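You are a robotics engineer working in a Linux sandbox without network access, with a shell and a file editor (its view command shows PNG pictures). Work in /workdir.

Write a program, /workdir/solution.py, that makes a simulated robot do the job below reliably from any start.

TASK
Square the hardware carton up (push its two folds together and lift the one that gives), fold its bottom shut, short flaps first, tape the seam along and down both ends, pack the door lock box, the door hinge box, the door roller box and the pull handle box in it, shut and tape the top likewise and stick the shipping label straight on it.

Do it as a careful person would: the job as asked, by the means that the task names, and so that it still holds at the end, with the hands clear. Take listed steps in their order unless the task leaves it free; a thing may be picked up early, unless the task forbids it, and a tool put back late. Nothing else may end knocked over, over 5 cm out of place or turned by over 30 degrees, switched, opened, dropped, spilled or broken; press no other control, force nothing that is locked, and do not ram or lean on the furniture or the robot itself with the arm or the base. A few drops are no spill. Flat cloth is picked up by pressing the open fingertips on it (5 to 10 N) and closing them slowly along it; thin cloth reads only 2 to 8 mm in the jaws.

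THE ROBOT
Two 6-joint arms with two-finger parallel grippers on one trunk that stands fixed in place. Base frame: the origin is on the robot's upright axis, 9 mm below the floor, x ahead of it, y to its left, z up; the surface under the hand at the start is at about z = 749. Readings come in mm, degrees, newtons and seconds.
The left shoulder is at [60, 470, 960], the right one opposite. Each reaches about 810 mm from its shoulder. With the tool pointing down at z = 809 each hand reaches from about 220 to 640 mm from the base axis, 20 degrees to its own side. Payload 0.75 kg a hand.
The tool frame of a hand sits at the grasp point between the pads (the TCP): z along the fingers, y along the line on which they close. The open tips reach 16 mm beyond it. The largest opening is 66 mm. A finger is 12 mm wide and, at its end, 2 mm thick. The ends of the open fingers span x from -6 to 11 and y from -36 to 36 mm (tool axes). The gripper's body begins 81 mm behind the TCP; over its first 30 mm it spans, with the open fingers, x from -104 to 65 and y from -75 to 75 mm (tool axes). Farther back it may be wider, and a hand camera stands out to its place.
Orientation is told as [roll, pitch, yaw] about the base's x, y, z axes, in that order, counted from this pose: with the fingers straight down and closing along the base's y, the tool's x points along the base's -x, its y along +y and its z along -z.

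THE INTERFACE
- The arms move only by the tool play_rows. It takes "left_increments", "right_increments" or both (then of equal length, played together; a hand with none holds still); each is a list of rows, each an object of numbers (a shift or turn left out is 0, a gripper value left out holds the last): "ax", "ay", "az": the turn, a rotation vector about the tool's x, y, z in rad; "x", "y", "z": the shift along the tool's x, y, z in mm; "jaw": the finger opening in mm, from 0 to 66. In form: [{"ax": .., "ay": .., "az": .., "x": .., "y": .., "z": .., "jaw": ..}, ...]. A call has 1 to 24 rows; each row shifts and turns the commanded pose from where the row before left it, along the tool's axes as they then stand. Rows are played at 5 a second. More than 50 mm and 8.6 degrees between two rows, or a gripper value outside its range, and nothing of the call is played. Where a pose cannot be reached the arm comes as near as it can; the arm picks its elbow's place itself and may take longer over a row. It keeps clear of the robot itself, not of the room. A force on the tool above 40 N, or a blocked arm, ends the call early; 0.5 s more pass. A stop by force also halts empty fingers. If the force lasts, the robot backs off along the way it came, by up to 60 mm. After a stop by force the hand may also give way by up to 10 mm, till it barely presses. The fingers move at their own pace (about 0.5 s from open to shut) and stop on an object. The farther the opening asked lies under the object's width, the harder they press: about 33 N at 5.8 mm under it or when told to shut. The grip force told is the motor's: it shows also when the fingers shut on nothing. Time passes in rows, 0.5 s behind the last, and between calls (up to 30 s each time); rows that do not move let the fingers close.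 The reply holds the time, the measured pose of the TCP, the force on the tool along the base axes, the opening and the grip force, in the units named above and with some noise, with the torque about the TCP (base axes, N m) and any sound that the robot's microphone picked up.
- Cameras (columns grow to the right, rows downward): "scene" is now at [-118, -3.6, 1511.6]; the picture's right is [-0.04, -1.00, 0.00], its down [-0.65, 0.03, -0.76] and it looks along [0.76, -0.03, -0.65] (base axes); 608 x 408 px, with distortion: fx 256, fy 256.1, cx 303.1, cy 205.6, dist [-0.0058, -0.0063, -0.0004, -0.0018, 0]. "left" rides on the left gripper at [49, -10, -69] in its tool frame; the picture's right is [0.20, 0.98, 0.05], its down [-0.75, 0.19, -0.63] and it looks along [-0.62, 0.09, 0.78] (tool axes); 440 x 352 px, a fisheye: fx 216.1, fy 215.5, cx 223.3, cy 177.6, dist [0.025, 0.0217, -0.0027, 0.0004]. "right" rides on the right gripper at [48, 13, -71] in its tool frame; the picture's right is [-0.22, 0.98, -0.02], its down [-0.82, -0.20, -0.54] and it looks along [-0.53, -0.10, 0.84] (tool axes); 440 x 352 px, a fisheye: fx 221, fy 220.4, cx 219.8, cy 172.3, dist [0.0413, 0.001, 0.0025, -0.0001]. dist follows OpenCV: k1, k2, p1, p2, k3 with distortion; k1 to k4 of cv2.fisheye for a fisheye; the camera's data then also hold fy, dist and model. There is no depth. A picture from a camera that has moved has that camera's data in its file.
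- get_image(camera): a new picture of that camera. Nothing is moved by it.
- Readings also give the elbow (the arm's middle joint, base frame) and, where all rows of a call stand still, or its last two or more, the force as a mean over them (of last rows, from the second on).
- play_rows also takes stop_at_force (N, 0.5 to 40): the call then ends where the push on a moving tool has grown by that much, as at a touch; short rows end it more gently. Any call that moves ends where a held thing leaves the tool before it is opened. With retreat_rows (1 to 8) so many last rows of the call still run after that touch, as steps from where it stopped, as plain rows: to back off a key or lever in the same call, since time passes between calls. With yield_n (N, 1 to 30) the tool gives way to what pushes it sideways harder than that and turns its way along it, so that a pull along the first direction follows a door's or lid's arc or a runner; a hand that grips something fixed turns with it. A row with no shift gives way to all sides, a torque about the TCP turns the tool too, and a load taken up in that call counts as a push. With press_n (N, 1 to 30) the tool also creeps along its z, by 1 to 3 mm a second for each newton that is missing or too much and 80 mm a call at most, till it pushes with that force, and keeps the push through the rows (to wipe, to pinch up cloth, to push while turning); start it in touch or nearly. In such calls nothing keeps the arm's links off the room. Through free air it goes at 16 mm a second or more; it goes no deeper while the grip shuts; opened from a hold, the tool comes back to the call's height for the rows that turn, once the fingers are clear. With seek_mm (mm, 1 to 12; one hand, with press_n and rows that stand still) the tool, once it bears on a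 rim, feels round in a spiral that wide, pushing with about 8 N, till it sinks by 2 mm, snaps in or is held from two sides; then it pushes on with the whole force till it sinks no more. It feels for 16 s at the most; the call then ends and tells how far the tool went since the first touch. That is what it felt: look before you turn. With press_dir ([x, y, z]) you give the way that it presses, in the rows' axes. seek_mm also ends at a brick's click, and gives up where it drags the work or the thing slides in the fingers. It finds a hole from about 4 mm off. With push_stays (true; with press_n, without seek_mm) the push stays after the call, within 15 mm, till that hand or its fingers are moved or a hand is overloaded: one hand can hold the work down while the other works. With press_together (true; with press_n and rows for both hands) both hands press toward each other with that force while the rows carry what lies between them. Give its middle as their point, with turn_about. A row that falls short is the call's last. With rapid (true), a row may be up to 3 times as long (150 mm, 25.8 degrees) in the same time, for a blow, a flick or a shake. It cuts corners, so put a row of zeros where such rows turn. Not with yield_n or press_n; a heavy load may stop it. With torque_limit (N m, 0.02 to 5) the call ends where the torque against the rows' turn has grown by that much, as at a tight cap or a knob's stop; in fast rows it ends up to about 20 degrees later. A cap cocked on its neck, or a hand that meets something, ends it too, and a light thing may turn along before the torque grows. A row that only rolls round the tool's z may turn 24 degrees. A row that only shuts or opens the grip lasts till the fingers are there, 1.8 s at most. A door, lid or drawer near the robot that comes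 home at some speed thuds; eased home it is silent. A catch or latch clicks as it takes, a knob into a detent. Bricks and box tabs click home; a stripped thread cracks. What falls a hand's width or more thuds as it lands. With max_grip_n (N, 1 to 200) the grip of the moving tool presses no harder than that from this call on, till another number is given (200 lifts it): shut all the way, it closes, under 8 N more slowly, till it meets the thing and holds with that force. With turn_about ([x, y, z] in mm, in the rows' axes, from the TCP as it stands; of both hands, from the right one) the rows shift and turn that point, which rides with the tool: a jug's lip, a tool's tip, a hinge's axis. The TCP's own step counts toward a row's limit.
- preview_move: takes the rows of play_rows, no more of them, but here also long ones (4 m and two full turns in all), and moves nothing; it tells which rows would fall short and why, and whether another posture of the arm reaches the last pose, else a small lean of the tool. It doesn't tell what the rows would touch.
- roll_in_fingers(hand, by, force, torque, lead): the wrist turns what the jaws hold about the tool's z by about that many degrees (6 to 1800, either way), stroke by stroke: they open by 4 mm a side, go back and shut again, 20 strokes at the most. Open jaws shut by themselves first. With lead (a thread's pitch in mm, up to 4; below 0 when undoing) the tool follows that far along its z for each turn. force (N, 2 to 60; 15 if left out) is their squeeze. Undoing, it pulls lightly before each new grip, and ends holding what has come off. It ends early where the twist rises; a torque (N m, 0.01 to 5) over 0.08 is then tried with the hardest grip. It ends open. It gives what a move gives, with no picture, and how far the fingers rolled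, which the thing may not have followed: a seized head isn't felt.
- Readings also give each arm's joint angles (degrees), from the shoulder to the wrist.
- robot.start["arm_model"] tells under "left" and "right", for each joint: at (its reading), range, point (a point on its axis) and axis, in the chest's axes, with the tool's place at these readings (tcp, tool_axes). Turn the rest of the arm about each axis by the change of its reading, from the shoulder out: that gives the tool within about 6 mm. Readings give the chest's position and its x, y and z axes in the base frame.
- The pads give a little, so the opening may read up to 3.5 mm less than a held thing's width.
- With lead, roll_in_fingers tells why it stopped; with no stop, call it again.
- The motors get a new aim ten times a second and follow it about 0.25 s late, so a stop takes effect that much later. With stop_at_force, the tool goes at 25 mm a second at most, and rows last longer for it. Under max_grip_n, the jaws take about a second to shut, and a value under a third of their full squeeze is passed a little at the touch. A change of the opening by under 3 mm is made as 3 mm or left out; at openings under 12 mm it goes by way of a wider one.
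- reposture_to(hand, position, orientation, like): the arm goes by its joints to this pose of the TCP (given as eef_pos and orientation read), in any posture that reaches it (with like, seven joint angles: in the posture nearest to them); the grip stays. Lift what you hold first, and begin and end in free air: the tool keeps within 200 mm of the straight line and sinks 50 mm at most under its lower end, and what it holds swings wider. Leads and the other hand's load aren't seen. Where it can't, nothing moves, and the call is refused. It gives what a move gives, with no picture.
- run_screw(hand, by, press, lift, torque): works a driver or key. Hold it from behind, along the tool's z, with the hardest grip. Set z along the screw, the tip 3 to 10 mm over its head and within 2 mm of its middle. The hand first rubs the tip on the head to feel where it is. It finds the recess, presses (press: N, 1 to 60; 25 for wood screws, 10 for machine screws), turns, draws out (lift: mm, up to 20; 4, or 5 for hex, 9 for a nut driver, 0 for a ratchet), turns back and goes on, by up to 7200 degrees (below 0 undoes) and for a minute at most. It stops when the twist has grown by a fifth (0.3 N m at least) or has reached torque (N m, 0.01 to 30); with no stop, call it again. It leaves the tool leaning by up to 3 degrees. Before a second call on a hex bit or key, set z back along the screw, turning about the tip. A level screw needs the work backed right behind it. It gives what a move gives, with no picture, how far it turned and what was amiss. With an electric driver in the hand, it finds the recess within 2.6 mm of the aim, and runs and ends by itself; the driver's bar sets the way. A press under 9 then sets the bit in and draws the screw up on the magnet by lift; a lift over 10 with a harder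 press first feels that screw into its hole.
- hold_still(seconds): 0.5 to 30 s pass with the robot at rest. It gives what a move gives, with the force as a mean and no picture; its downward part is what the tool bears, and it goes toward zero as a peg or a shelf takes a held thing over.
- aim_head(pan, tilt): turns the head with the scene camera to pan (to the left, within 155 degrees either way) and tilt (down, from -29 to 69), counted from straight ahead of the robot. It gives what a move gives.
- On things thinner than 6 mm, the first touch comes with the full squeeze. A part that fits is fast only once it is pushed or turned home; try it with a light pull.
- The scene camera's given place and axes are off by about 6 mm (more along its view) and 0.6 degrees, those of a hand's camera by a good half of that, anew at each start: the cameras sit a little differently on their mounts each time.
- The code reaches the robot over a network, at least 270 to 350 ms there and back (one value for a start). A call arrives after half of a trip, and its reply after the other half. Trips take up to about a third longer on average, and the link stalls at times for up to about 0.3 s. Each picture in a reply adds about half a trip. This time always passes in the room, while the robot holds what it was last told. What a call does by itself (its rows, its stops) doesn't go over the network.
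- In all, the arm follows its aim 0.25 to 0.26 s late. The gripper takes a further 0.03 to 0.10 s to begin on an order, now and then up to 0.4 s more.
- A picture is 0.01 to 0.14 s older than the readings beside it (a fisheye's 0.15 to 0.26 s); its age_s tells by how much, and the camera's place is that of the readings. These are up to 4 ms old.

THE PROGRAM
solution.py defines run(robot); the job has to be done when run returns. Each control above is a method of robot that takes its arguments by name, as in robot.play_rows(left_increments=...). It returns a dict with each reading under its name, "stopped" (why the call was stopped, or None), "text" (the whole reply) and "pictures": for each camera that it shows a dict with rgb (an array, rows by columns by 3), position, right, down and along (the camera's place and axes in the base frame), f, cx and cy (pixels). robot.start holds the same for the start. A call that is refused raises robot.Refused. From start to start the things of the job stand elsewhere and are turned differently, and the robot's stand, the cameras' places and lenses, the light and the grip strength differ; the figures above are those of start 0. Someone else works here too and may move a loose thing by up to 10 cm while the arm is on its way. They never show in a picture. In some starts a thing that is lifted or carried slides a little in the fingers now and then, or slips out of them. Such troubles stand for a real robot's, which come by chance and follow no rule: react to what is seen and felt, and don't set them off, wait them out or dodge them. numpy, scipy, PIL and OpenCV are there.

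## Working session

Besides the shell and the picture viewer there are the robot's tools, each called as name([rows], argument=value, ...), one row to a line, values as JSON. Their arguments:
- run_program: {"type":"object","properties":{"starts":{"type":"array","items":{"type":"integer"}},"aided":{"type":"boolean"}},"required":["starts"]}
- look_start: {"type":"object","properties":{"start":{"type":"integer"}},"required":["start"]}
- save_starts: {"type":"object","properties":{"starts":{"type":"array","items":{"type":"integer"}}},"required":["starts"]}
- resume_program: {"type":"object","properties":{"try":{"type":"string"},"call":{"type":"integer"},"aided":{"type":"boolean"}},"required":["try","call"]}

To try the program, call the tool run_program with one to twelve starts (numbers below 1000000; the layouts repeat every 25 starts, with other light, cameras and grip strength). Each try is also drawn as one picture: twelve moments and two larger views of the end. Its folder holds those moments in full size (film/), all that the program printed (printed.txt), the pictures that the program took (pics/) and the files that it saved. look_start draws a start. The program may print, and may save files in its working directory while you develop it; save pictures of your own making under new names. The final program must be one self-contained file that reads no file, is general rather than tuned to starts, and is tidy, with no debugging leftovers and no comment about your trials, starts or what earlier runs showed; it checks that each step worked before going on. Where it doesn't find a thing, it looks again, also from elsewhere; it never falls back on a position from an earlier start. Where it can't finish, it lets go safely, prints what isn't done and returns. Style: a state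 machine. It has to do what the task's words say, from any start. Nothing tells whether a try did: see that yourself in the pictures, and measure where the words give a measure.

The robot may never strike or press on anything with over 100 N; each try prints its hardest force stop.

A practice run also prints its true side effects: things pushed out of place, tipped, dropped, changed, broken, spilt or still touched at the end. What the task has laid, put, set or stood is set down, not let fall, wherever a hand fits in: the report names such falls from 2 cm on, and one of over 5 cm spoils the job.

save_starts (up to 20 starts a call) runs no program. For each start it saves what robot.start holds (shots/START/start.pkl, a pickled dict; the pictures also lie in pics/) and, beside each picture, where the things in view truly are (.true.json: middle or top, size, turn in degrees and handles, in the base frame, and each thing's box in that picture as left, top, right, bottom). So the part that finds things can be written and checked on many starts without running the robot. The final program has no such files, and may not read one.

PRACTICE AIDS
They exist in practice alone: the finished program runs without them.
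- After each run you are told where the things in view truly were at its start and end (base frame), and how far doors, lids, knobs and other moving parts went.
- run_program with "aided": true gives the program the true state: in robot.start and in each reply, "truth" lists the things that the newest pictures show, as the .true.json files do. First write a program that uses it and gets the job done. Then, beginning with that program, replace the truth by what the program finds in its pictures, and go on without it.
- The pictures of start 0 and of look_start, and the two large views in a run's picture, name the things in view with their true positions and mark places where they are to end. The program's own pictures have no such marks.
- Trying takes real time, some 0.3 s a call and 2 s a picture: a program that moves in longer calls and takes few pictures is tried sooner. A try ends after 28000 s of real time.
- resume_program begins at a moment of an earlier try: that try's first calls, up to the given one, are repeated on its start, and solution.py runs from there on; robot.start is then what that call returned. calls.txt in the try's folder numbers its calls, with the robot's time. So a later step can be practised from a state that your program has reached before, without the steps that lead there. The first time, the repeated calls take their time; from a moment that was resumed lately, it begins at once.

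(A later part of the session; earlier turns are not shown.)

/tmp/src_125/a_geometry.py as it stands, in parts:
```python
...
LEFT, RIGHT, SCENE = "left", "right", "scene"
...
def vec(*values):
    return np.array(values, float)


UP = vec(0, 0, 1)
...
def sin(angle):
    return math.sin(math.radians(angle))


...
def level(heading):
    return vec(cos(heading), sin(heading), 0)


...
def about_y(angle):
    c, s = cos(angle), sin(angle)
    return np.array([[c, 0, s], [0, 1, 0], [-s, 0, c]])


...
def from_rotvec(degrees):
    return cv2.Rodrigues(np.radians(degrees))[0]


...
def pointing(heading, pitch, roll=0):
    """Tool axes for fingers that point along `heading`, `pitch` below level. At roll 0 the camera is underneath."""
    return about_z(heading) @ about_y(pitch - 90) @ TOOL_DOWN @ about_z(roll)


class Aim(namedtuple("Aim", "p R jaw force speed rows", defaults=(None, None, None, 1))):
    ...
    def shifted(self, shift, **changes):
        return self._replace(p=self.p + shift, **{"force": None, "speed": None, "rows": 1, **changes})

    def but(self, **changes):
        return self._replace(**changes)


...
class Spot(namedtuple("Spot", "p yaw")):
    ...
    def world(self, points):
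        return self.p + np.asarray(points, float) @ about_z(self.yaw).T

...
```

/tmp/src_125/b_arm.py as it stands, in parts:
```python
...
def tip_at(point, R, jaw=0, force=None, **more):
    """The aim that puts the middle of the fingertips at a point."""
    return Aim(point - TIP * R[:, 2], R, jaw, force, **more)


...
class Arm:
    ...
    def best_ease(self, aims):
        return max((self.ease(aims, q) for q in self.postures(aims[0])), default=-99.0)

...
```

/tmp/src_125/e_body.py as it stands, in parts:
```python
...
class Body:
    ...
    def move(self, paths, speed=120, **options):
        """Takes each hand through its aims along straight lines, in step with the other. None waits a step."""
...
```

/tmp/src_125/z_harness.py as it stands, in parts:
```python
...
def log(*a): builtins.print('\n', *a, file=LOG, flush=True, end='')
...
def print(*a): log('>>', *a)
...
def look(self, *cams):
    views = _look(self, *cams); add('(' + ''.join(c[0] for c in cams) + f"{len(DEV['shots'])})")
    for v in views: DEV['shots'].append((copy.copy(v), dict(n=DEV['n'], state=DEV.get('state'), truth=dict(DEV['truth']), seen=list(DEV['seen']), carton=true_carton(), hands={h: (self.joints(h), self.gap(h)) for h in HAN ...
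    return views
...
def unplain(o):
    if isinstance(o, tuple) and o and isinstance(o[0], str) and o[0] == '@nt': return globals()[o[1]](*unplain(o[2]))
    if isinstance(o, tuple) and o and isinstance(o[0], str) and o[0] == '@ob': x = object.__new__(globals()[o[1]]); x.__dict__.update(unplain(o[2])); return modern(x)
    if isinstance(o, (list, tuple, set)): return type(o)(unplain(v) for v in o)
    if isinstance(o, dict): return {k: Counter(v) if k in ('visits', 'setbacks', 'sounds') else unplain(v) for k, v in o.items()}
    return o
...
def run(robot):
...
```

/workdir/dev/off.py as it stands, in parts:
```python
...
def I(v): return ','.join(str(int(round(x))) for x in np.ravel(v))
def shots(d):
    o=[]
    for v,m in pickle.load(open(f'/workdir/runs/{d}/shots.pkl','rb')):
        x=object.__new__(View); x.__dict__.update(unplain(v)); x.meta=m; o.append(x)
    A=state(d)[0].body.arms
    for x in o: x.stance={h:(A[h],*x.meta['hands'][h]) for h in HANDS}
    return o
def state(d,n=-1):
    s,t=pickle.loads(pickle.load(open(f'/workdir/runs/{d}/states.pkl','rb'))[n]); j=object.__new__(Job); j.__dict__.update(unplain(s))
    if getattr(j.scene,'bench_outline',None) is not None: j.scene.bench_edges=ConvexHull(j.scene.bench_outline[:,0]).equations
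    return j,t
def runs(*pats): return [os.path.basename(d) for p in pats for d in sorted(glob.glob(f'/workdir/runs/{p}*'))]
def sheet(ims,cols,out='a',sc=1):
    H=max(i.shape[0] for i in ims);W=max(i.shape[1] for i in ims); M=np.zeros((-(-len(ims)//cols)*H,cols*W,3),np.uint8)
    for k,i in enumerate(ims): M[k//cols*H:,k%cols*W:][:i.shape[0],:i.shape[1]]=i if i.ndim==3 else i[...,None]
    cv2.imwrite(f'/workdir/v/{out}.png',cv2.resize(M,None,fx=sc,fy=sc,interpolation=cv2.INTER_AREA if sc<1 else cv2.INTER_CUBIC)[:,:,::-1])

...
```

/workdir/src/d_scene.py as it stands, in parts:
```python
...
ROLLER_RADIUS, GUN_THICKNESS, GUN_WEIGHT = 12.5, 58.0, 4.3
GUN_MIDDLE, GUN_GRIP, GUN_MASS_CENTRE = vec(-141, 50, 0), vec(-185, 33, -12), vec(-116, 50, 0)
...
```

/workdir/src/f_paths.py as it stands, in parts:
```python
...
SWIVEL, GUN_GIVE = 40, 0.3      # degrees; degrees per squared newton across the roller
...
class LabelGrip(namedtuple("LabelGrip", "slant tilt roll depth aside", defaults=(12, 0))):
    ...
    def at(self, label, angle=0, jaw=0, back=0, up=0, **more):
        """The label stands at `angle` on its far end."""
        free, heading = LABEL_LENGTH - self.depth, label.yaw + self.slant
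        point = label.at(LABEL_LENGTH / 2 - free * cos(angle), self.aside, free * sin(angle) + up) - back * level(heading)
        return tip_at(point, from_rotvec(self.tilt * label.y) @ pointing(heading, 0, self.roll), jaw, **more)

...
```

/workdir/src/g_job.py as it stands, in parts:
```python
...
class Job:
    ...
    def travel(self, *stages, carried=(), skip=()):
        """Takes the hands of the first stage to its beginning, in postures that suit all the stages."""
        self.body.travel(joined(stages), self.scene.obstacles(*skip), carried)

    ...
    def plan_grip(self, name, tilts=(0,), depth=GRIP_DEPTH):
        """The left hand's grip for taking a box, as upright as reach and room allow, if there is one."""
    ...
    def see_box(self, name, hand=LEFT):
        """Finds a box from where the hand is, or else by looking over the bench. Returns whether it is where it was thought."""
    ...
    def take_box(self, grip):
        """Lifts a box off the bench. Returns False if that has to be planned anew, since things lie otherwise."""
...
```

```bash
cd /workdir && sleep 100; cat /tmp/m0.txt /tmp/m1.txt | wc -l; sort -n /tmp/m0.txt /tmp/m1.txt | grep -v -E "in[0-9]+ \{\} \[\]" | cut -c1-420
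```

```text
100
28 park1 drag0 in12 {'slide_flat': [-2, 13, 24]} [] 36s
32 park3 drag2 in25 {} ['Setback in take_gun: the right hand cannot work at [ 586. -530.  884.]', 'Not done: shut and tape the bottom; pack the boxes; shut and tape the top; stick on the label'] 7s
34 park2 drag0 in34 {'fold_short_flaps': [13, 11, -3], 'fold_long_flaps': [19, 11, -3], 'turn_over': [17, 9, -2], 'spread_flaps': [23, 11, -2]} [] 21s
42 park4 drag1 in23 {'square': [20, 12, -2], 'fold_short_flaps': [0, 11, -2]} [] 36s
45 park2 drag0 in26 {'fold_short_flaps': [11, 12, -2]} [] 37s
59 park2 drag0 in27 {'fold_short_flaps': [12, 11, -1], 'fold_long_flaps': [18, 11, -1]} [] 24s
67 park4 drag0 in26 {'square': [6, 7, -2], 'stand_up': [9, 11, -2]} [] 39s
68 park4 drag0 in26 {'stand_up': [15, 12, -2]} [] 40s
70 park2 drag0 in28 {'fold_short_flaps': [0, 11, -2]} [] 34s
84 park4 drag2 in23 {'fold_short_flaps': [12, 11, -1], 'fold_long_flaps': [18, 11, -1], 'turn_over': [18, 9, -2], 'spread_flaps': [24, 12, -2]} [] 25s
85 park4 drag0 in23 {'fold_short_flaps': [8, 11, -1], 'fold_long_flaps': [11, 11, -1]} [] 30s
92 park3 drag0 in30 {'fold_short_flaps': [0, 11, -2]} [] 41s
93 park5 drag1 in26 {'stand_up': [15, 12, -2]} [] 41s
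95 park2 drag0 in16 {'fold_short_flaps': [0, 11, -2]} [] 31s
100 park2 drag0 in39 {'fold_short_flaps': [0, 11, -2]} [] 36s
109 park2 drag0 in23 {'fold_short_flaps': [13, 11, -1], 'fold_long_flaps': [19, 11, -1], 'turn_over': [17, 9, -2], 'spread_flaps': [23, 11, -2]} [] 24s
112 park3 drag0 in32 {'square': [15, 12, -3]} [] 39s
120 park2 drag0 in32 {'fold_short_flaps': [0, 11, -2]} [] 35s
```

```bash
cd /workdir && ./ed f <<'E'
def raising_gun(gun, steepness):
...
for t in np.linspace(0, 1, 5)]
=>
def raising_gun(gun, steepness, draw):
    """The handle is raised about the nose, which is drawn back meanwhile.

    The handle swivels between the pads, so that they hold it over a greater length.
    """
    nose, slide = vec(0, 0, -GUN_THICKNESS / 2), vec(-draw, 0, ROLLER_RADIUS)
    return [tip_at(gun.world(nose + about_y(steepness * t) @ (GUN_GRIP - nose) + slide * sin(steepness * t)),
                   pointing(gun.yaw, 90 + (steepness - SWIVEL) * t, 180)) for t in np.linspace(0, 1, 5)]
E
./ed g <<'E'
gun.yaw + turn), steepness)
                 for turn in (0, 5, -5, 10, -10) for
=>
gun.yaw + turn), steepness, draw)
                 for draw in (0, 50, 100) for turn in (0, 5, -5, 10, -10) for
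E
sed -i "s/('visits', 'setbacks', 'sounds')/('visits', 'setbacks', 'sounds', 'parkings')/" src/z_harness.py
python3 dev/mc.py 32,7
cat > dev/x.py <<'E'
def extra(j):
    b,s=j.body,j.scene; n='door hinge box'
    while not j.take_box(j.plan_grip(n,depth=9)): pass
    box=s.boxes[n]; p=box.spot.at(0,0,0)
    R=from_rotvec(80*level(90))@pointing(90,90)
    R=max((from_rotvec(-80*level(90))@pointing(a,90) for a in (90,-90)),key=lambda R:b.arms[LEFT].best_ease([tip_at(p+60*UP,R)]))
    path=[tip_at(p+150*UP,R),tip_at(p+62*UP,R,speed=60)]
    j.travel({LEFT:path},skip=[n]); b.move({LEFT:path}); b.arms[LEFT].load=j.box_grip=None
    b.move({LEFT:[path[1].but(jaw=66,rows=3),path[1].shifted(-40*R[:,2],jaw=66),path[0].but(jaw=66)]})
    b.look(SCENE,LEFT); j.run()
E
grep -n -A3 "== pack" runs/126_start104/log.txt | head -8 | cut -c1-150; python3 - <<'E'
exec(open('/workdir/dev/off.py').read())
for r in runs('126'):
    n=[int(l.split('@')[1].split()[0]) for l in open(f'runs/{r}/log.txt') if '== pack' in l]
    if n: print(r,n[0],[I(b.spot.p[:2]) for b in state(r,n[0])[0].scene.boxes.values()])
E
```

```text
32 park3 drag2 in25 {} [] 12s
7 park1 drag0 in7 {} [] 12s
154: == pack @250 t=573
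155- #251 |l 469,465,836 e0,3,1  (sl98)  {box 1,-1 -0°}
156- #254 |l 468,465,765 e-1,4,0 g50.8
157- #255 |l 470,465,836 e1,4,1 g50.8  [hinge 472,464,834 y138 t0]
--
162: == pack @261 t=601
163- #262 |l 569,322,845 e1,3,3  (sl102)  {box 0,1 0°}
164- #265 |l 567,323,771 e-2,3,-1 g52.8
126_start101 268 ['404,423', '574,392', '460,312', '363,272']
126_start104 250 ['469,462', '567,318', '364,425', '414,334']
126_start105 259 ['504,355', '434,495', '394,351', '326,412']
126_start111 259 ['263,257', '465,317', '557,299', '363,394']
126_start116 294 ['580,430', '505,355', '352,404', '472,496']
126_start119 253 ['446,241', '364,426', '599,334', '490,377']
126_start121 273 ['411,371', '538,321', '506,426', '328,287']
126_start122 282 ['435,394', '400,495', '298,392', '578,356']
126_start123 269 ['391,339', '437,460', '578,394', '300,399']
126_start124 279 ['400,288', '504,393', '606,287', '358,412']
```

```bash
cd /workdir && sed -i 's/p=box.spot.at(0,0,0)/p=vec(560,455,s.bench+3)/' dev/x.py && ./mk resume=126_start104:250 extra=x until=take_gun
```

```text
(no output)
```

resume_program(try="126_start104", call=250, aided=true)

```text
start 104: the program ran to its end; ended at 863 s after 112 calls; force stops 0; side effects: hp carton front top is still touched; hp carton back is still touched; hp carton back top is still touched; picture: runs/127_start104/film.png
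truly, at the start (base frame, mm): hardware carton middle [442.0, -56.0, 749.0], turned -117.0 degrees; door lock box middle [569.0, 319.0, 766.0], turned 121.0 degrees; hardware carton inside top [402.0, -36.0, 826.0], turned -117.0 degrees; door hinge box middle [648.0, 151.0, 763.0], turned 168.0 degrees; door roller box middle [347.0, 186.0, 767.0], turned -6.0 degrees; pull handle box middle [414.0, 334.0, 762.0], turned -121.0 degrees; shipping label middle [566.0, -314.0, 823.0], turned -70.0 degrees; hardware carton back bottom flap middle [296.0, -150.0, 758.0], turned to 0.0 degrees (shut 90.0, open 0.0); hardware carton left bottom flap middle [380.0, 9.0, 756.0], turned to 0.0 degrees (shut 90.0, open 0.0); hardware carton back wall middle [375.0, -190.0, 758.0], turned to 178.0 degrees (shut 90.0, open 0.0); hardware carton front bottom flap middle [363.0, -16.0, 749.0], turned to 0.0 degrees (shut 90.0, open 0.0); hardware carton left wall middle [456.0, -29.0, 756.0], turned to 2.0 degrees (shut 90.0, open 0.0); hardware carton back top flap middle [455.0, -229.0, 758.0], turned to 0.0 degrees (shut 90.0, open 0.0); hardware carton left top flap middle [532.0, -67.0, 756.0], turned to 0.0 degrees (shut 90.0, open 0.0); hardware carton front top flap middle [522.0, -95.0, 749.0], turned to 0.0 degrees (shut 90.0, open 0.0)
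truly, at the end (base frame, mm): hardware carton middle [329.0, -72.0, 800.0], turned 150.0 degrees; door lock box middle [359.0, 38.0, 773.0], turned 150.0 degrees; pull handle box middle [360.0, 40.0, 806.0], turned 150.0 degrees; shipping label middle [566.0, -314.0, 823.0], turned -70.0 degrees; hardware carton back top flap middle [384.0, 29.0, 850.0], turned to 90.3 degrees (shut 90.0, open 0.0); hardware carton front top flap middle [348.0, -39.0, 851.0], turned to 89.2 degrees (shut 90.0, open 0.0); hardware carton right top flap middle [307.0, 31.0, 847.0], turned to 90.0 degrees (shut 90.0, open 0.0); hardware carton left top flap middle [425.0, -41.0, 847.0], turned to 90.0 degrees (shut 90.0, open 0.0); hardware carton back wall middle [403.0, 62.0, 800.0], turned to 91.7 degrees (shut 90.0, open 0.0); hardware carton right wall middle [274.0, 49.0, 800.0], turned to 88.3 degrees (shut 90.0, open 0.0); hardware carton left bottom flap middle [425.0, -41.0, 753.0], turned to 89.7 degrees (shut 90.0, open 0.0); hardware carton left wall middle [458.0, -59.0, 800.0], turned to 88.3 degrees (shut 90.0, open 0.0); label feeder middle [591.0, -305.0, 785.0], turned -70.0 degrees
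truly, parts that move: hardware carton back bottom flap turns from 90 (shut) to 0 (open) degrees: 0 at the start, -0.9 to 90.3 on the way, 90.2 at the end; hardware carton left bottom flap turns from 90 (shut) to 0 (open) degrees: 0 at the start, 0 to 102.2 on the way, 89.7 at the end; hardware carton back wall turns from 90 (shut) to 0 (open) degrees: 178 at the start, 45 to 178 on the way, 91.7 at the end; hardware carton front bottom flap turns from 90 (shut) to 0 (open) degrees: 0 at the start, 0 to 90.3 on the way, 90.2 at the end; hardware carton left wall turns from 90 (shut) to 0 (open) degrees: 2 at the start, 2 to 135 on the way, 88.3 at the end; hardware carton back top flap turns from 90 (shut) to 0 (open) degrees: 0 at the start, -49.2 to 90.3 on the way, 90.3 at the end; hardware carton left top flap turns from 90 (shut) to 0 (open) degrees: 0 at the start, 0 to 141.9 on the way, 90 at the end; hardware carton front top flap turns from 90 (shut) to 0 (open) degrees: 0 at the start, -52.7 to 90.3 on the way, 89.2 at the end
```

```bash
cd /workdir && ls runs | tail -1; cut -c1-170 runs/127*/log.txt | sed -E 's/ [ef]-?[0-9]+,-?[0-9]+,-?[0-9]+//g' | head -62
```

```text
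127_start104

 #251 |l 470,465,841  C 364,-6,800 y149 w87   fb=90 lb=90 bt=-26 ft=-28  (sl0)  {box 0,0 -0°}
 #254 |l 467,465,770 g50.8
 #255 |l 469,465,841 g50.8  [hinge 471,463,834 y137 t0]
 #256 |l 539,454,814 g50.8  [hinge 546,455,810 y-156 t34]  [hinge 580,456,835 y-143 t48]
 #258 |l 561,457,905 g50.8  [hinge 568,459,905 y-90 t81]
 #259 |l 562,456,819 g50.8  [hinge 569,458,819 y-90 t81]
 #260 |l 560,455,901  [hinge 594,457,763 y-90 t0]  (sl2)
 == pack @262 t=598
 #263 |l 576,451,842
 #265 |l 469,462,835  (sl4)  {box 0,-1 -0°}
 == pack @267 t=608
 #268 |l 594,459,837  (sl6)  {box 1,-1 0°}
 #271 |l 594,459,764 g50.8
 #272 |l 596,458,833 g50.8  [hinge 596,456,832 y-90 t0]
 #273 |l 338,7,977 g50.8   bb=90 rb=90  [hinge 339,6,976 y-31 t12]  (sr8)  {carton 1,-1 1° s0 -6,-28,3,-23}
 #276 |l 324,-19,792 g50.8  [hinge 324,-20,792 y-31 t14]
 #277 |l 322,-16,777 g50.8  [hinge 322,-17,777 y-31 t14]
 #278 |l 339,9,970  [hinge 321,-18,770 y-31 t0]
 == pack @278 t=636
 #279 |l 567,321,842  (sl10)  {box 0,1 0°}
 #282 |l 568,321,772 g52.8
 #283 |l 569,321,838 g52.8  [lock 569,319,832 y121 t0]
 #284 |l 335,8,975 g52.8  [lock 335,7,970 y149 t13]  (sr12)  {carton 1,0 0° s0 -6,-28,3,-22}
 #287 |l 355,36,797 g52.8  [lock 356,37,792 y149 t14]
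 #288 |l 353,38,784 g53.0  [lock 355,38,779 y149 t14]
 #289 |l 339,11,970  [lock 357,40,773 y149 t3]
 == pack @289 t=664
 #290 |l 363,426,843  (sl14)  {box 2,0 0°}
 #293 |l 361,426,772 g46.4
 #294 |l 366,425,844 g46.4  [roller 367,424,840 y-45 t1]
 #295 |l 335,8,978 g46.4  [roller 336,7,975 y-31 t12]  (sr16)  {carton 1,0 0° s0 -6,-28,3,-24}
 #298 |l 322,-20,829 g46.4  [roller 322,-21,825 y-31 t6]
 #299 |l 320,-19,813 g46.4  [roller 320,-20,810 y-31 t6]
 #300 |l 339,10,970  [roller 323,-23,805 y-32 t4]
 == pack @300 t=692
 #301 |l 413,336,834  (sl18)  {box 0,-1 -1°}
 #304 |l 412,336,762 g42.4
 #305 |l 415,334,834 g42.4  [handle 415,334,834 y-122 t0]
 #306 |l 336,8,978 g42.4  [handle 335,9,979 y149 t13]  (sr20)  {carton 1,0 0° s0 -7,-28,4,-23}
 #309 |l 357,40,824 g42.4  [handle 356,40,825 y149 t6]
 #310 |l 356,42,809 g42.4  [handle 355,42,810 y149 t6]
 #311 |l 338,10,972  [handle 358,43,806 y149 t3]
 == pack @311 t=720
 == fold_short_flaps @311 t=720
 #312 |l 272,140,977
 #313 |r 270,-148,979  (slr22)  {carton 3,0 1° s0 2,-29,5,-25}
 #317 |r 495,-62,908
 #318 |l 250,67,913  (slr25)  {carton 2,0 1° s0 2,-29,4,-23}
 #322 |l 271,52,845 |r 457,-38,824  STOP stopped in row 24 (right hand): the held thing left the tool; the commanded pose is now the measured one   lt=142
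 #324 |l 250,62,922 |r 444,-30,960   lt=86
 == fold_short_flaps @326 t=761
 #327 |l 273,139,976
 #328 |r 272,-148,976  (slr28)  {carton 2,0 1° s0 3,-29,85,-25}
 #332 |r 496,-61,908
 #333 |l 250,66,913  (slr31)  {carton -1,0 1° s0 -3,-27,85,-26}
 #337 |l 313,28,841 |r 464,-47,835   rt=100
 #339 |l 313,28,846 |r 489,-59,902   rt=93
 == fold_long_flaps @339 t=793
 #340 |r 271,-149,977  (sr34)  {carton -1,0 1° s0 85,-28,85,-24}
 #343 |r 292,-119,921
 #344 |r 315,-83,913  C 365,-1,800 y151 w88   ft=-6  [roller 326,-21,805 y-30 t4]  [handle 359,45,806 y151 t3]
```

```bash
cd /workdir && sed -i 's/-80\*level/-68*level/; s/p+62\*UP/p+43*UP/' dev/x.py && ./mk resume=126_start104:250 extra=x until=take_gun away
```

```text
(no output)
```

resume_program(try="126_start104", call=250, aided=true)

```text
start 104: the program ran to its end; ended at 866 s after 114 calls; force stops 0; side effects: hp carton front top is still touched; hp carton back is still touched; hp carton back top is still touched; picture: runs/128_start104/film.png
truly, at the start (base frame, mm): hardware carton middle [442.0, -56.0, 749.0], turned -117.0 degrees; door lock box middle [569.0, 319.0, 766.0], turned 121.0 degrees; hardware carton inside top [402.0, -36.0, 826.0], turned -117.0 degrees; door hinge box middle [648.0, 151.0, 763.0], turned 168.0 degrees; door roller box middle [347.0, 186.0, 767.0], turned -6.0 degrees; pull handle box middle [414.0, 334.0, 762.0], turned -121.0 degrees; shipping label middle [566.0, -314.0, 823.0], turned -70.0 degrees; hardware carton back bottom flap middle [296.0, -150.0, 758.0], turned to 0.0 degrees (shut 90.0, open 0.0); hardware carton left bottom flap middle [380.0, 9.0, 756.0], turned to 0.0 degrees (shut 90.0, open 0.0); hardware carton back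 wall middle [375.0, -190.0, 758.0], turned to 178.0 degrees (shut 90.0, open 0.0); hardware carton front bottom flap middle [363.0, -16.0, 749.0], turned to 0.0 degrees (shut 90.0, open 0.0); hardware carton left wall middle [456.0, -29.0, 756.0], turned to 2.0 degrees (shut 90.0, open 0.0); hardware carton back top flap middle [455.0, -229.0, 758.0], turned to 0.0 degrees (shut 90.0, open 0.0); hardware carton left top flap middle [532.0, -67.0, 756.0], turned to 0.0 degrees (shut 90.0, open 0.0); hardware carton front top flap middle [522.0, -95.0, 749.0], turned to 0.0 degrees (shut 90.0, open 0.0)
truly, at the end (base frame, mm): hardware carton middle [331.0, -71.0, 800.0], turned 150.0 degrees; door lock box middle [359.0, 40.0, 773.0], turned 150.0 degrees; pull handle box middle [362.0, 40.0, 806.0], turned 151.0 degrees; shipping label middle [566.0, -314.0, 823.0], turned -70.0 degrees; hardware carton back top flap middle [383.0, 32.0, 850.0], turned to 90.3 degrees (shut 90.0, open 0.0); hardware carton right top flap middle [308.0, 32.0, 847.0], turned to 90.0 degrees (shut 90.0, open 0.0); hardware carton front top flap middle [350.0, -38.0, 851.0], turned to 89.2 degrees (shut 90.0, open 0.0); hardware carton left top flap middle [425.0, -39.0, 847.0], turned to 90.0 degrees (shut 90.0, open 0.0); hardware carton back wall middle [402.0, 65.0, 800.0], turned to 92.5 degrees (shut 90.0, open 0.0); hardware carton right wall middle [274.0, 50.0, 800.0], turned to 87.5 degrees (shut 90.0, open 0.0); hardware carton left bottom flap middle [425.0, -39.0, 753.0], turned to 89.7 degrees (shut 90.0, open 0.0); hardware carton left wall middle [459.0, -57.0, 800.0], turned to 87.5 degrees (shut 90.0, open 0.0); label feeder middle [591.0, -305.0, 785.0], turned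 -70.0 degrees
truly, parts that move: hardware carton back bottom flap turns from 90 (shut) to 0 (open) degrees: 0 at the start, 0 to 90.2 on the way, 90.2 at the end; hardware carton left bottom flap turns from 90 (shut) to 0 (open) degrees: 0 at the start, 0 to 89.9 on the way, 89.7 at the end; hardware carton back wall turns from 90 (shut) to 0 (open) degrees: 178 at the start, 92.5 to 178 on the way, 92.5 at the end; hardware carton front bottom flap turns from 90 (shut) to 0 (open) degrees: 0 at the start, 0 to 90.2 on the way, 90.2 at the end; hardware carton left wall turns from 90 (shut) to 0 (open) degrees: 2 at the start, 2 to 87.5 on the way, 87.5 at the end; hardware carton back top flap turns from 90 (shut) to 0 (open) degrees: 0 at the start, -26.5 to 90.3 on the way, 90.3 at the end; hardware carton left top flap turns from 90 (shut) to 0 (open) degrees: 0 at the start, 0 to 145.9 on the way, 90 at the end; hardware carton front top flap turns from 90 (shut) to 0 (open) degrees: 0 at the start, -28.5 to 90.2 on the way, 89.2 at the end
```

```bash
cd /workdir && cut -c1-190 runs/128*/log.txt | sed -E 's/ [ef]-?[0-9]+,-?[0-9]+,-?[0-9]+//g' | grep -E "\[|>>|box" | head -42
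```

```text
 #251 |l 470,465,841  C 364,-6,800 y149 w87   fb=90 lb=90 bt=-26 ft=-28  (sl0)  {box 0,0 -0°}
 #255 |l 469,465,841 g50.8  [hinge 471,463,834 y137 t0]
 #256 |l 534,452,833 g50.8  [hinge 540,453,829 y-138 t36]  [hinge 575,455,860 y-124 t51]
 #258 |l 562,457,904 g50.8  [hinge 569,459,902 y-90 t69]
 #259 |l 562,455,800 g50.8  [hinge 569,457,798 y-90 t69]
 #260 |l 560,454,901  [hinge 590,455,763 y-91 t0]  (sl2)
 #265 |l 469,462,836  (sl4)  {box 1,-1 -0°}
 #268 |l 591,455,837  (sl6)  {box 2,1 1°}
 #272 |l 592,454,834 g50.8  [hinge 593,454,833 y-91 t0]
 #273 |l 339,7,976 g50.8   bb=90 rb=90  [hinge 337,7,976 y-31 t13]  (sr8)  {carton 1,-1 1° s0 -6,-28,3,-23}
 #276 |l 324,-20,792 g50.8  [hinge 322,-19,791 y-31 t15]
 #277 |l 322,-16,777 g50.8  [hinge 320,-16,776 y-31 t14]
 #278 |l 339,9,970  [hinge 318,-17,770 y-31 t0]
 #279 |l 568,321,843  (sl10)  {box 0,1 0°}
 #283 |l 569,321,837 g52.8  [lock 569,319,834 y121 t0]
 #284 |l 335,8,975 g52.8  [lock 335,7,972 y149 t12]  (sr12)  {carton 1,0 0° s0 -7,-28,3,-23}
 #287 |l 356,35,797 g52.8  [lock 357,36,794 y149 t14]
 #288 |l 354,38,783 g52.8  [lock 355,38,779 y149 t14]
 #289 |l 339,11,972  [lock 357,39,773 y148 t3]
 #290 |l 364,425,843  (sl14)  {box 2,-1 1°}
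 #294 |l 366,425,844 g46.4  [roller 368,424,840 y-45 t1]
 #295 |l 336,7,978 g46.4  [roller 336,6,975 y-31 t13]  (sr16)  {carton 1,0 0° s0 -6,-28,3,-23}
 #298 |l 322,-22,829 g46.4  [roller 323,-23,825 y-31 t6]
 #299 |l 321,-20,814 g46.4  [roller 322,-21,810 y-31 t6]
 #300 |l 339,9,970  [roller 321,-22,805 y-31 t0]
 #301 |l 413,334,834  (sl18)  {box 0,-1 -1°}
 #305 |l 416,333,834 g42.4  [handle 416,334,835 y-122 t1]
 #306 |l 337,8,978 g42.4  [handle 338,7,979 y149 t13]  (sr20)  {carton 1,0 0° s0 -7,-28,4,-23}
 #309 |l 357,38,825 g42.4  [handle 358,37,825 y149 t5]
 #310 |l 357,39,810 g42.4  [handle 357,39,810 y149 t6]
 #311 |l 339,9,971  [handle 360,38,806 y149 t3]
 #322 |l 272,50,846 |r 460,-39,825 g22.0   lt=143  [roller 328,-25,805 y-31 t5]
```

```bash
cd /workdir && cat > dev/x.py <<'E'
def extra(j):
    b,s=j.body,j.scene; n='door hinge box'
    for lean in (56,50,61,45):
        while not j.take_box(j.plan_grip(n,depth=9)): pass
        p=vec(540,455,s.bench+3)
        R=max((from_rotvec(-lean*level(90))@pointing(a,90) for a in (90,-90)),key=lambda R:b.arms[LEFT].best_ease([tip_at(p+60*UP,R)]))
        path=[tip_at(p+150*UP,R),tip_at(p+36*UP,R,speed=60)]
        j.travel({LEFT:path},skip=[n]); b.move({LEFT:path}); b.arms[LEFT].load=j.box_grip=None
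        b.move({LEFT:[path[1].but(jaw=60,rows=3),path[1].shifted(-40*R[:,2],jaw=60),path[0].but(jaw=66)]})
        j.see_box(n)
        if DEV['truth'][n]['centre'][2]>769: break
    j.run()
E
./mk resume=126_start104:250 extra=x until=take_gun away
```

```text
(no output)
```

resume_program(try="126_start104", call=250, aided=true)

```text
start 104: the program ran to its end; ended at 683 s after 52 calls; force stops 0; side effects: hp hinges is still touched; picture: runs/129_start104/film.png
truly, at the start (base frame, mm): hardware carton middle [442.0, -56.0, 749.0], turned -117.0 degrees; door lock box middle [569.0, 319.0, 766.0], turned 121.0 degrees; hardware carton inside top [402.0, -36.0, 826.0], turned -117.0 degrees; door hinge box middle [648.0, 151.0, 763.0], turned 168.0 degrees; door roller box middle [347.0, 186.0, 767.0], turned -6.0 degrees; pull handle box middle [414.0, 334.0, 762.0], turned -121.0 degrees; shipping label middle [566.0, -314.0, 823.0], turned -70.0 degrees; hardware carton back bottom flap middle [296.0, -150.0, 758.0], turned to 0.0 degrees (shut 90.0, open 0.0); hardware carton left bottom flap middle [380.0, 9.0, 756.0], turned to 0.0 degrees (shut 90.0, open 0.0); hardware carton back wall middle [375.0, -190.0, 758.0], turned to 178.0 degrees (shut 90.0, open 0.0); hardware carton front bottom flap middle [363.0, -16.0, 749.0], turned to 0.0 degrees (shut 90.0, open 0.0); hardware carton left wall middle [456.0, -29.0, 756.0], turned to 2.0 degrees (shut 90.0, open 0.0); hardware carton back top flap middle [455.0, -229.0, 758.0], turned to 0.0 degrees (shut 90.0, open 0.0); hardware carton left top flap middle [532.0, -67.0, 756.0], turned to 0.0 degrees (shut 90.0, open 0.0); hardware carton front top flap middle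 [522.0, -95.0, 749.0], turned to 0.0 degrees (shut 90.0, open 0.0)
truly, at the end (base frame, mm): hardware carton middle [327.0, -73.0, 800.0], turned 148.0 degrees; door lock box middle [569.0, 319.0, 766.0], turned 121.0 degrees; door hinge box middle [540.0, 455.0, 885.0], turned -89.0 degrees; door roller box middle [363.0, 425.0, 767.0], turned -46.0 degrees; pull handle box middle [414.0, 334.0, 762.0], turned -121.0 degrees; shipping label middle [566.0, -314.0, 823.0], turned -70.0 degrees; hardware carton front top flap middle [317.0, -88.0, 884.0], turned to -28.5 degrees (shut 90.0, open 0.0); hardware carton left top flap middle [455.0, -61.0, 885.0], turned to 0.0 degrees (shut 90.0, open 0.0); hardware carton left wall middle [455.0, -61.0, 800.0], turned to 87.4 degrees (shut 90.0, open 0.0); label feeder middle [591.0, -305.0, 785.0], turned -70.0 degrees; offcuts tub middle [821.0, 646.0, 794.0], turned -32.0 degrees; hardware carton right top flap middle [273.0, 50.0, 885.0], turned to 0.0 degrees (shut 90.0, open 0.0); hardware carton back top flap middle [410.0, 76.0, 885.0], turned to -26.5 degrees (shut 90.0, open 0.0); red tape gun middle [552.0, -502.0, 777.0], turned 28.0 degrees; steel mesh sheet middle [624.0, 832.0, 773.0], turned -131.0 degrees; hardware carton right wall middle [273.0, 50.0, 800.0], turned to 87.4 degrees (shut 90.0, open 0.0)
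truly, parts that move: hardware carton back bottom flap turns from 90 (shut) to 0 (open) degrees: 0 at the start, 0 to 90.2 on the way, 90.2 at the end; hardware carton left bottom flap turns from 90 (shut) to 0 (open) degrees: 0 at the start, 0 to 89.9 on the way, 89.9 at the end; hardware carton back wall turns from 90 (shut) to 0 (open) degrees: 178 at the start, 92.6 to 178 on the way, 92.6 at the end; hardware carton front bottom flap turns from 90 (shut) to 0 (open) degrees: 0 at the start, 0 to 90.2 on the way, 90.2 at the end; hardware carton left wall turns from 90 (shut) to 0 (open) degrees: 2 at the start, 2 to 87.4 on the way, 87.4 at the end; hardware carton back top flap turns from 90 (shut) to 0 (open) degrees: 0 at the start, -26.5 to 0 on the way, -26.5 at the end; hardware carton left top flap turns from 90 (shut) to 0 (open) degrees: 0 at the start, 0 to 0 on the way, 0 at the end; hardware carton front top flap turns from 90 (shut) to 0 (open) degrees: 0 at the start, -28.5 to 0 on the way, -28.5 at the end
```

```bash
cd /workdir && cut -c1-190 runs/129*/log.txt | sed -E 's/ [ef]-?[0-9]+,-?[0-9]+,-?[0-9]+//g' | grep -E "\[|>>|box" | grep -v "(sr" | head -48
```

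```text
 #251 |l 470,465,841  C 364,-6,800 y149 w87   fb=90 lb=90 bt=-26 ft=-28  (sl0)  {box 0,0 -0°}
 #255 |l 469,465,841 g50.8  [hinge 471,463,834 y137 t0]
 #256 |l 517,448,858 g50.8  [hinge 523,449,854 y-115 t38]  [hinge 557,455,888 y-104 t53]
 #258 |l 542,456,904 g50.8  [hinge 548,458,900 y-90 t57]
 #259 |l 542,454,792 g50.8  [hinge 549,456,789 y-90 t57]
 #260 |l 541,453,902  [hinge 566,455,763 y-91 t0]  (sl2)  {box 1,0 -1°}
 #265 |l 568,454,842  (sl4)  {box 1,0 0°}
 #269 |l 568,456,839 g50.8  [hinge 569,456,833 y-91 t0]
 #270 |l 549,437,886 g50.8  [hinge 554,436,882 y-94 t43]  [hinge 540,455,880 y-91 t48]
 #272 |l 542,456,791 g50.8  [hinge 548,455,787 y-91 t51]
 #273 |l 540,453,902  [hinge 564,455,763 y-91 t0]  (sl6)  {box 2,0 -0°}
 #280 |l 566,455,842  (sl8)  {box 2,0 -0°}
 #284 |l 567,455,839 g50.8  [hinge 567,455,833 y-91 t0]
 #285 |l 557,446,852 g50.8  [hinge 560,445,847 y47 t39]  [hinge 587,449,875 y61 t53]
 #287 |l 542,455,904 g50.8  [hinge 547,455,901 y90 t61]
 #288 |l 543,455,792 g50.8  [hinge 548,455,790 y90 t62]
 #289 |l 541,454,901  [hinge 568,454,763 y91 t0]  (sl10)  {box 2,-2 -0°}
 #294 |l 571,451,842  (sl12)  {box 0,0 -1°}
 #298 |l 569,453,839 g50.8  [hinge 569,454,833 y91 t0]
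 #299 |l 549,460,898 g50.8  [hinge 553,459,893 y-99 t42]
 #300 |l 545,458,900 g50.8  [hinge 550,456,895 y-94 t43]  [hinge 540,455,885 y-89 t43]
 e / 1024, in <genexpr> / 338, in rows_needed / 332, in line / <run_path>.Setback: the left hand cannot reach [529. 455. 799.]
```

```bash
cd /workdir && python3 - <<'E'
exec(open('/workdir/dev/off.py').read())
sheet([shots('127_start104')[7].rgb,shots('128_start104')[7].rgb]+[shots('129_start104')[i].rgb for i in (5,9)],4,sc=0.6)
E
./mk
```

```text
(no output)
```

View /workdir/v/a.png

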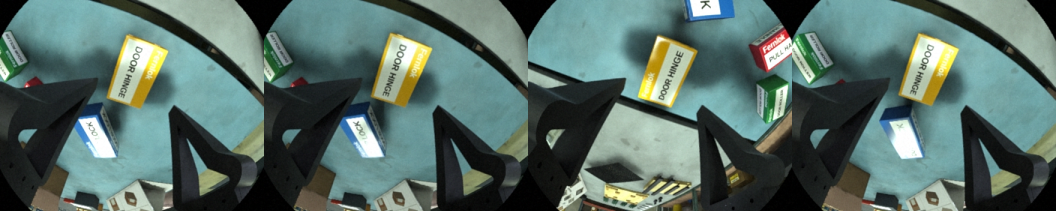

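```bash
cd /workdir && sed -i 's/(56,50,61,45)/(76,70,82)/; s/depth=9/depth=26/; s/p+36\*UP/p+(lean-22)*UP/; s/jaw=60/jaw=66/g' dev/x.py && ./mk resume=126_start104:250 extra=x until=take_gun away
```

```text
(no output)
```

resume_program(try="126_start104", call=250, aided=true)

```text
start 104: the program ran to its end; ended at 887 s after 125 calls; force stops 0; side effects: hp carton front top is still touched; hp carton back is still touched; hp carton back top is still touched; picture: runs/130_start104/film.png
truly, at the start (base frame, mm): hardware carton middle [442.0, -56.0, 749.0], turned -117.0 degrees; door lock box middle [569.0, 319.0, 766.0], turned 121.0 degrees; hardware carton inside top [402.0, -36.0, 826.0], turned -117.0 degrees; door hinge box middle [648.0, 151.0, 763.0], turned 168.0 degrees; door roller box middle [347.0, 186.0, 767.0], turned -6.0 degrees; pull handle box middle [414.0, 334.0, 762.0], turned -121.0 degrees; shipping label middle [566.0, -314.0, 823.0], turned -70.0 degrees; hardware carton back bottom flap middle [296.0, -150.0, 758.0], turned to 0.0 degrees (shut 90.0, open 0.0); hardware carton left bottom flap middle [380.0, 9.0, 756.0], turned to 0.0 degrees (shut 90.0, open 0.0); hardware carton back wall middle [375.0, -190.0, 758.0], turned to 178.0 degrees (shut 90.0, open 0.0); hardware carton front bottom flap middle [363.0, -16.0, 749.0], turned to 0.0 degrees (shut 90.0, open 0.0); hardware carton left wall middle [456.0, -29.0, 756.0], turned to 2.0 degrees (shut 90.0, open 0.0); hardware carton back top flap middle [455.0, -229.0, 758.0], turned to 0.0 degrees (shut 90.0, open 0.0); hardware carton left top flap middle [532.0, -67.0, 756.0], turned to 0.0 degrees (shut 90.0, open 0.0); hardware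 carton front top flap middle [522.0, -95.0, 749.0], turned to 0.0 degrees (shut 90.0, open 0.0)
truly, at the end (base frame, mm): hardware carton middle [329.0, -72.0, 800.0], turned 150.0 degrees; door lock box middle [358.0, 42.0, 773.0], turned 151.0 degrees; door roller box middle [361.0, 39.0, 811.0], turned -30.0 degrees; pull handle box middle [321.0, -20.0, 821.0], turned 149.0 degrees; shipping label middle [566.0, -314.0, 823.0], turned -70.0 degrees; hardware carton back top flap middle [381.0, 31.0, 850.0], turned to 90.3 degrees (shut 90.0, open 0.0); hardware carton right top flap middle [306.0, 31.0, 847.0], turned to 90.0 degrees (shut 90.0, open 0.0); hardware carton front top flap middle [348.0, -39.0, 851.0], turned to 89.2 degrees (shut 90.0, open 0.0); hardware carton left top flap middle [423.0, -40.0, 847.0], turned to 90.0 degrees (shut 90.0, open 0.0); hardware carton back wall middle [400.0, 64.0, 800.0], turned to 92.6 degrees (shut 90.0, open 0.0); hardware carton right wall middle [272.0, 49.0, 800.0], turned to 87.4 degrees (shut 90.0, open 0.0); hardware carton left bottom flap middle [423.0, -40.0, 753.0], turned to 89.7 degrees (shut 90.0, open 0.0); hardware carton left wall middle [457.0, -57.0, 800.0], turned to 87.4 degrees (shut 90.0, open 0.0); label feeder middle [591.0, -305.0, 785.0], turned -70.0 degrees
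truly, parts that move: hardware carton back bottom flap turns from 90 (shut) to 0 (open) degrees: 0 at the start, 0 to 90.2 on the way, 90.2 at the end; hardware carton left bottom flap turns from 90 (shut) to 0 (open) degrees: 0 at the start, 0 to 89.9 on the way, 89.7 at the end; hardware carton back wall turns from 90 (shut) to 0 (open) degrees: 178 at the start, 92.6 to 178 on the way, 92.6 at the end; hardware carton front bottom flap turns from 90 (shut) to 0 (open) degrees: 0 at the start, 0 to 90.2 on the way, 90.2 at the end; hardware carton left wall turns from 90 (shut) to 0 (open) degrees: 2 at the start, 2 to 87.4 on the way, 87.4 at the end; hardware carton back top flap turns from 90 (shut) to 0 (open) degrees: 0 at the start, -26.5 to 90.3 on the way, 90.3 at the end; hardware carton left top flap turns from 90 (shut) to 0 (open) degrees: 0 at the start, 0 to 145.9 on the way, 90 at the end; hardware carton front top flap turns from 90 (shut) to 0 (open) degrees: 0 at the start, -28.5 to 89.9 on the way, 89.2 at the end
```

```bash
cd /workdir && cut -c1-190 runs/130*/log.txt | sed -E 's/ [ef]-?[0-9]+,-?[0-9]+,-?[0-9]+//g' | grep -E "\[|>>|box" | grep -v "(sr" | head -48; ./mk resume=126_start111:60
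```

```text
 #251 |l 468,465,824  C 364,-6,800 y149 w87   fb=90 lb=90 bt=-26 ft=-28  (sl0)  {box 1,0 -0°}
 #255 |l 469,465,824 g50.8  [hinge 471,463,835 y137 t0]
 #256 |l 521,454,807 g50.8  [hinge 517,454,817 y-153 t32]  [hinge 550,455,842 y-139 t47]
 #258 |l 541,456,904 g50.8  [hinge 531,457,907 y-90 t77]
 #259 |l 542,454,811 g50.8  [hinge 533,455,814 y-90 t77]
 #260 |l 538,455,897  [hinge 528,457,893 y-90 t75]  [roller 360,424,767 y-45 t0]  (sl2)  {box 113,-6 89°}
 #263 |l 621,444,927  <<heard: thud>>  [hinge 664,463,775 y-108 t86]
 #265 |l 642,450,838  (sl4)  {box 3,-2 0°}
 #268 |l 659,461,827  (sl6)  {box 0,8 -6°}
 #272 |l 661,469,828 g30.8  [hinge 657,462,837 y-112 t86]
 #273 |l 521,432,831 g30.8  [hinge 518,440,840 y107 t93]
 #274 |l 501,430,831 g30.8  [hinge 501,438,840 y92 t93]
 #275 |l 501,431,778 g30.8  [hinge 501,438,786 y92 t94]
 #276 |l 500,431,831  [hinge 499,438,773 y92 t90]  (sl8)  {box -3,-17 -1°}
 #279 |l 496,422,834  (sl10)  {box -2,-10 -1°}
 #282 |l 495,429,764 g30.4  [hinge 495,439,773 y90 t90]
 #283 |l 498,429,835 g30.4  [hinge 499,438,845 y90 t90]
 #287 |l 323,-19,791 g30.4  [hinge 315,-12,800 y148 t76]
 #288 |l 322,-16,775 g30.4  [hinge 314,-9,784 y148 t76]
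 #289 |l 339,9,971  [hinge 310,-14,781 y149 t90]
 #290 |l 569,322,844  (sl14)  {box 0,1 0°}
 #294 |l 570,322,838 g52.8  [lock 570,320,833 y121 t0]
 #298 |l 355,36,797 g52.8  [lock 356,36,793 y149 t14]
 #299 |l 354,37,784 g52.8  [lock 355,38,779 y149 t14]
 #300 |l 339,10,971  [lock 357,40,773 y149 t3]  [hinge 309,-17,781 y149 t90]
 #301 |l 365,427,843  (sl18)  {box 1,-1 0°}
 #305 |l 363,424,844 g46.4  [roller 365,422,841 y-44 t1]
 #309 |l 356,35,835 g46.4  [roller 358,35,833 y-31 t6]
 #310 |l 356,38,820 g46.4  [roller 357,37,818 y-31 t6]
 #311 |l 339,9,971  [roller 359,38,811 y-32 t3]
 #312 |l 413,336,834  (sl22)  {box 0,-1 -0°}
 #316 |l 416,334,834 g42.4  [handle 416,335,835 y-122 t1]
 #320 |l 321,-22,839 g42.4  [handle 320,-22,841 y149 t7]
 #321 |l 320,-21,824 g42.4  [handle 320,-21,825 y149 t6]
 #322 |l 338,8,971  [handle 319,-22,821 y148 t0]
```

resume_program(try="126_start111", call=60, aided=true)

```text
start 111: the program ran to its end; ended at 1022 s after 364 calls; force stops 0; side effects: none; picture: runs/131_start111/film.png
truly, at the start (base frame, mm): door lock box middle [466.0, 315.0, 761.0], turned 66.0 degrees; hardware carton inside top [327.0, 29.0, 822.0], turned -58.0 degrees; door hinge box middle [262.0, 170.0, 758.0], turned -8.0 degrees; door roller box middle [557.0, 298.0, 762.0], turned 58.0 degrees; pull handle box middle [559.0, 150.0, 757.0], turned 18.0 degrees; shipping label middle [590.0, -265.0, 819.0], turned -65.0 degrees; hardware carton back bottom flap middle [369.0, -122.0, 755.0], turned to 0.0 degrees (shut 90.0, open 0.0); hardware carton front bottom flap middle [290.0, 6.0, 746.0], turned to 0.0 degrees (shut 90.0, open 0.0); hardware carton left bottom flap middle [277.0, 33.0, 752.0], turned to 0.0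 degrees (shut 90.0, open 0.0); hardware carton left wall middle [349.0, 78.0, 752.0], turned to 2.0 degrees (shut 90.0, open 0.0); hardware carton back wall middle [445.0, -74.0, 755.0], turned to 178.0 degrees (shut 90.0, open 0.0); hardware carton left top flap middle [421.0, 123.0, 752.0], turned to 0.0 degrees (shut 90.0, open 0.0); hardware carton front top flap middle [441.0, 100.0, 746.0], turned to 0.0 degrees (shut 90.0, open 0.0); hardware carton back top flap middle [520.0, -27.0, 755.0], turned to 0.0 degrees (shut 90.0, open 0.0)
truly, at the end (base frame, mm): hardware carton middle [273.0, -33.0, 796.0], turned 144.0 degrees; hardware carton inside top [318.0, 29.0, 752.0], turned 144.0 degrees; shipping label middle [300.0, 6.0, 849.0], turned -125.0 degrees; red tape gun middle [446.0, -478.0, 773.0], turned -53.0 degrees; label feeder middle [614.0, -254.0, 781.0], turned -65.0 degrees; hardware carton back wall middle [360.0, 93.0, 796.0], turned to 91.3 degrees (shut 90.0, open 0.0); hardware carton back top flap middle [338.0, 62.0, 847.0], turned to 90.2 degrees (shut 90.0, open 0.0); hardware carton right top flap middle [261.0, 70.0, 843.0], turned to 89.9 degrees (shut 90.0, open 0.0); hardware carton right wall middle [230.0, 92.0, 796.0], turned to 88.7 degrees (shut 90.0, open 0.0)
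truly, parts that move: hardware carton back bottom flap turns from 90 (shut) to 0 (open) degrees: 0 at the start, 0 to 90.2 on the way, 90.1 at the end; hardware carton front bottom flap turns from 90 (shut) to 0 (open) degrees: 0 at the start, 0 to 90.2 on the way, 90 at the end; hardware carton left bottom flap turns from 90 (shut) to 0 (open) degrees: 0 at the start, 0 to 89.9 on the way, 89.7 at the end; hardware carton left wall turns from 90 (shut) to 0 (open) degrees: 2 at the start, 2 to 88.7 on the way, 88.7 at the end; hardware carton back wall turns from 90 (shut) to 0 (open) degrees: 178 at the start, 91.3 to 178 on the way, 91.3 at the end; hardware carton left top flap turns from 90 (shut) to 0 (open) degrees: 0 at the start, 0 to 144.9 on the way, 89.9 at the end; hardware carton front top flap turns from 90 (shut) to 0 (open) degrees: 0 at the start, -27.7 to 90.3 on the way, 90.2 at the end; hardware carton back top flap turns from 90 (shut) to 0 (open) degrees: 0 at the start, -26.8 to 90.3 on the way, 90.2 at the end
```

```bash
cd /workdir && ./ov 131
```

```text
-- 131_start111: The label is 0.2 degrees off the seam's line.|The job is done.|== end t=1021 cpu=30 mb=246|
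```

```bash
cd /workdir && head -12 runs/131*/log.txt | cut -c1-140; awk '/== pack/{c++} c>=5' runs/131*/log.txt | grep -E " C [0-9]|==|carton|tape" | sed -E 's/ [ef]-?[0-9]+,-?[0-9]+,-?[0-9]+//g; s/\[[^]]*\]//g' | cut -c1-170 | tail -32
```

```text
 == make_room @60 t=102
 #61 |l 197,264,961  (sl0)  {box 0,86 5°}
 #64 |l 562,150,830 e2,0,2 f-11,6,0  (sl2)  {box 1,2 0°}
 #67 |l 564,151,758 e4,-1,0 f-10,7,1 g39.3
 #68 |l 561,153,829 f16,-11,-4 g39.3
 #69 |l 423,343,836 g39.3
 #70 |l 382,370,828 g39.3
 #71 |l 379,371,771 g39.3
 #72 |l 379,371,830  (sl4)  {box -181,226 72°}
 == make_room @74 t=129
 == slide_flat @74 t=129
 == pack @288 t=660
 == fold_short_flaps @288 t=660
 #290 |r 279,-147,976  (slr85)  {carton 2,1 0° s0 2,-29,4,-24}
 #296 |l 264,72,908  (slr88)  {carton 0,-1 2° s0 2,-29,4,-24}
 == fold_short_flaps @305 t=703
 #307 |r 279,-150,973  (slr91)  {carton 1,0 0° s0 3,-29,89,-24}
 #313 |l 264,69,910  (slr94)  {carton -2,2 1° s0 -3,-29,85,-23}
 == fold_long_flaps @319 t=738
 #320 |r 277,-147,972  (sr97)  {carton -1,2 1° s0 85,-30,85,-21}
 #330 |l 279,140,975  (sl99)  {carton 2,1 1° s0 86,94,87,-25}
 #340 |r 282,-143,976  (sr101)  {carton 0,1 1° s0 85,97,87,95}
 == take_gun @342 t=806
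 #348 |r 449,-514,906 g22.0  
 == tape @350 t=826
 #362 |r 171,136,956 g23.1  <<heard: rip>>  C 377,-4,796 y148 w89  G141,54,133 a47 R-121,-1,18
 == put_gun_back @364 t=871
 #367 |r 402,-446,764 g22.0  
 == check_tape @370 t=886
 #374 |r 479,-174,936  (slr109)  {carton 0,-1 1° s0 87,89,87,89}  {tape 100,100,100}
 == take_label @377 t=896
 #381 |r 283,-145,977  (slr112)  {carton 1,0 1° s0 87,88,87,115}
 == aim_label @389 t=920
 #391 |l 369,91,1048  (slr117)  {held 21,38,90,9,2 agr0.74}  {carton 1,0 1° s0 85,95,90,98}
 == lay_label @398 t=942
 == smooth_label @404 t=959
 #408 |l 310,96,1012  (slr120)  {carton 1,0 1° s0 87,96,87,100}  {stuck_label -2,1 0°}
 #415 |l 407,42,849 |r 323,2,850  C 378,-2,796 y145 w89  
 #416 |l 403,38,849 |r 392,-12,850  C 365,-2,796 y139 w89  
 #417 |l 404,38,910 |r 334,23,909  C 316,30,796 y144 w89  
 #419 |l 312,94,1014  (slr123)  {carton 1,0 0° s0 86,93,90,99}  {stuck_label -1,0 -0°}
 == finish @422 t=1013
 == end t=1021 cpu=30 mb=246
```

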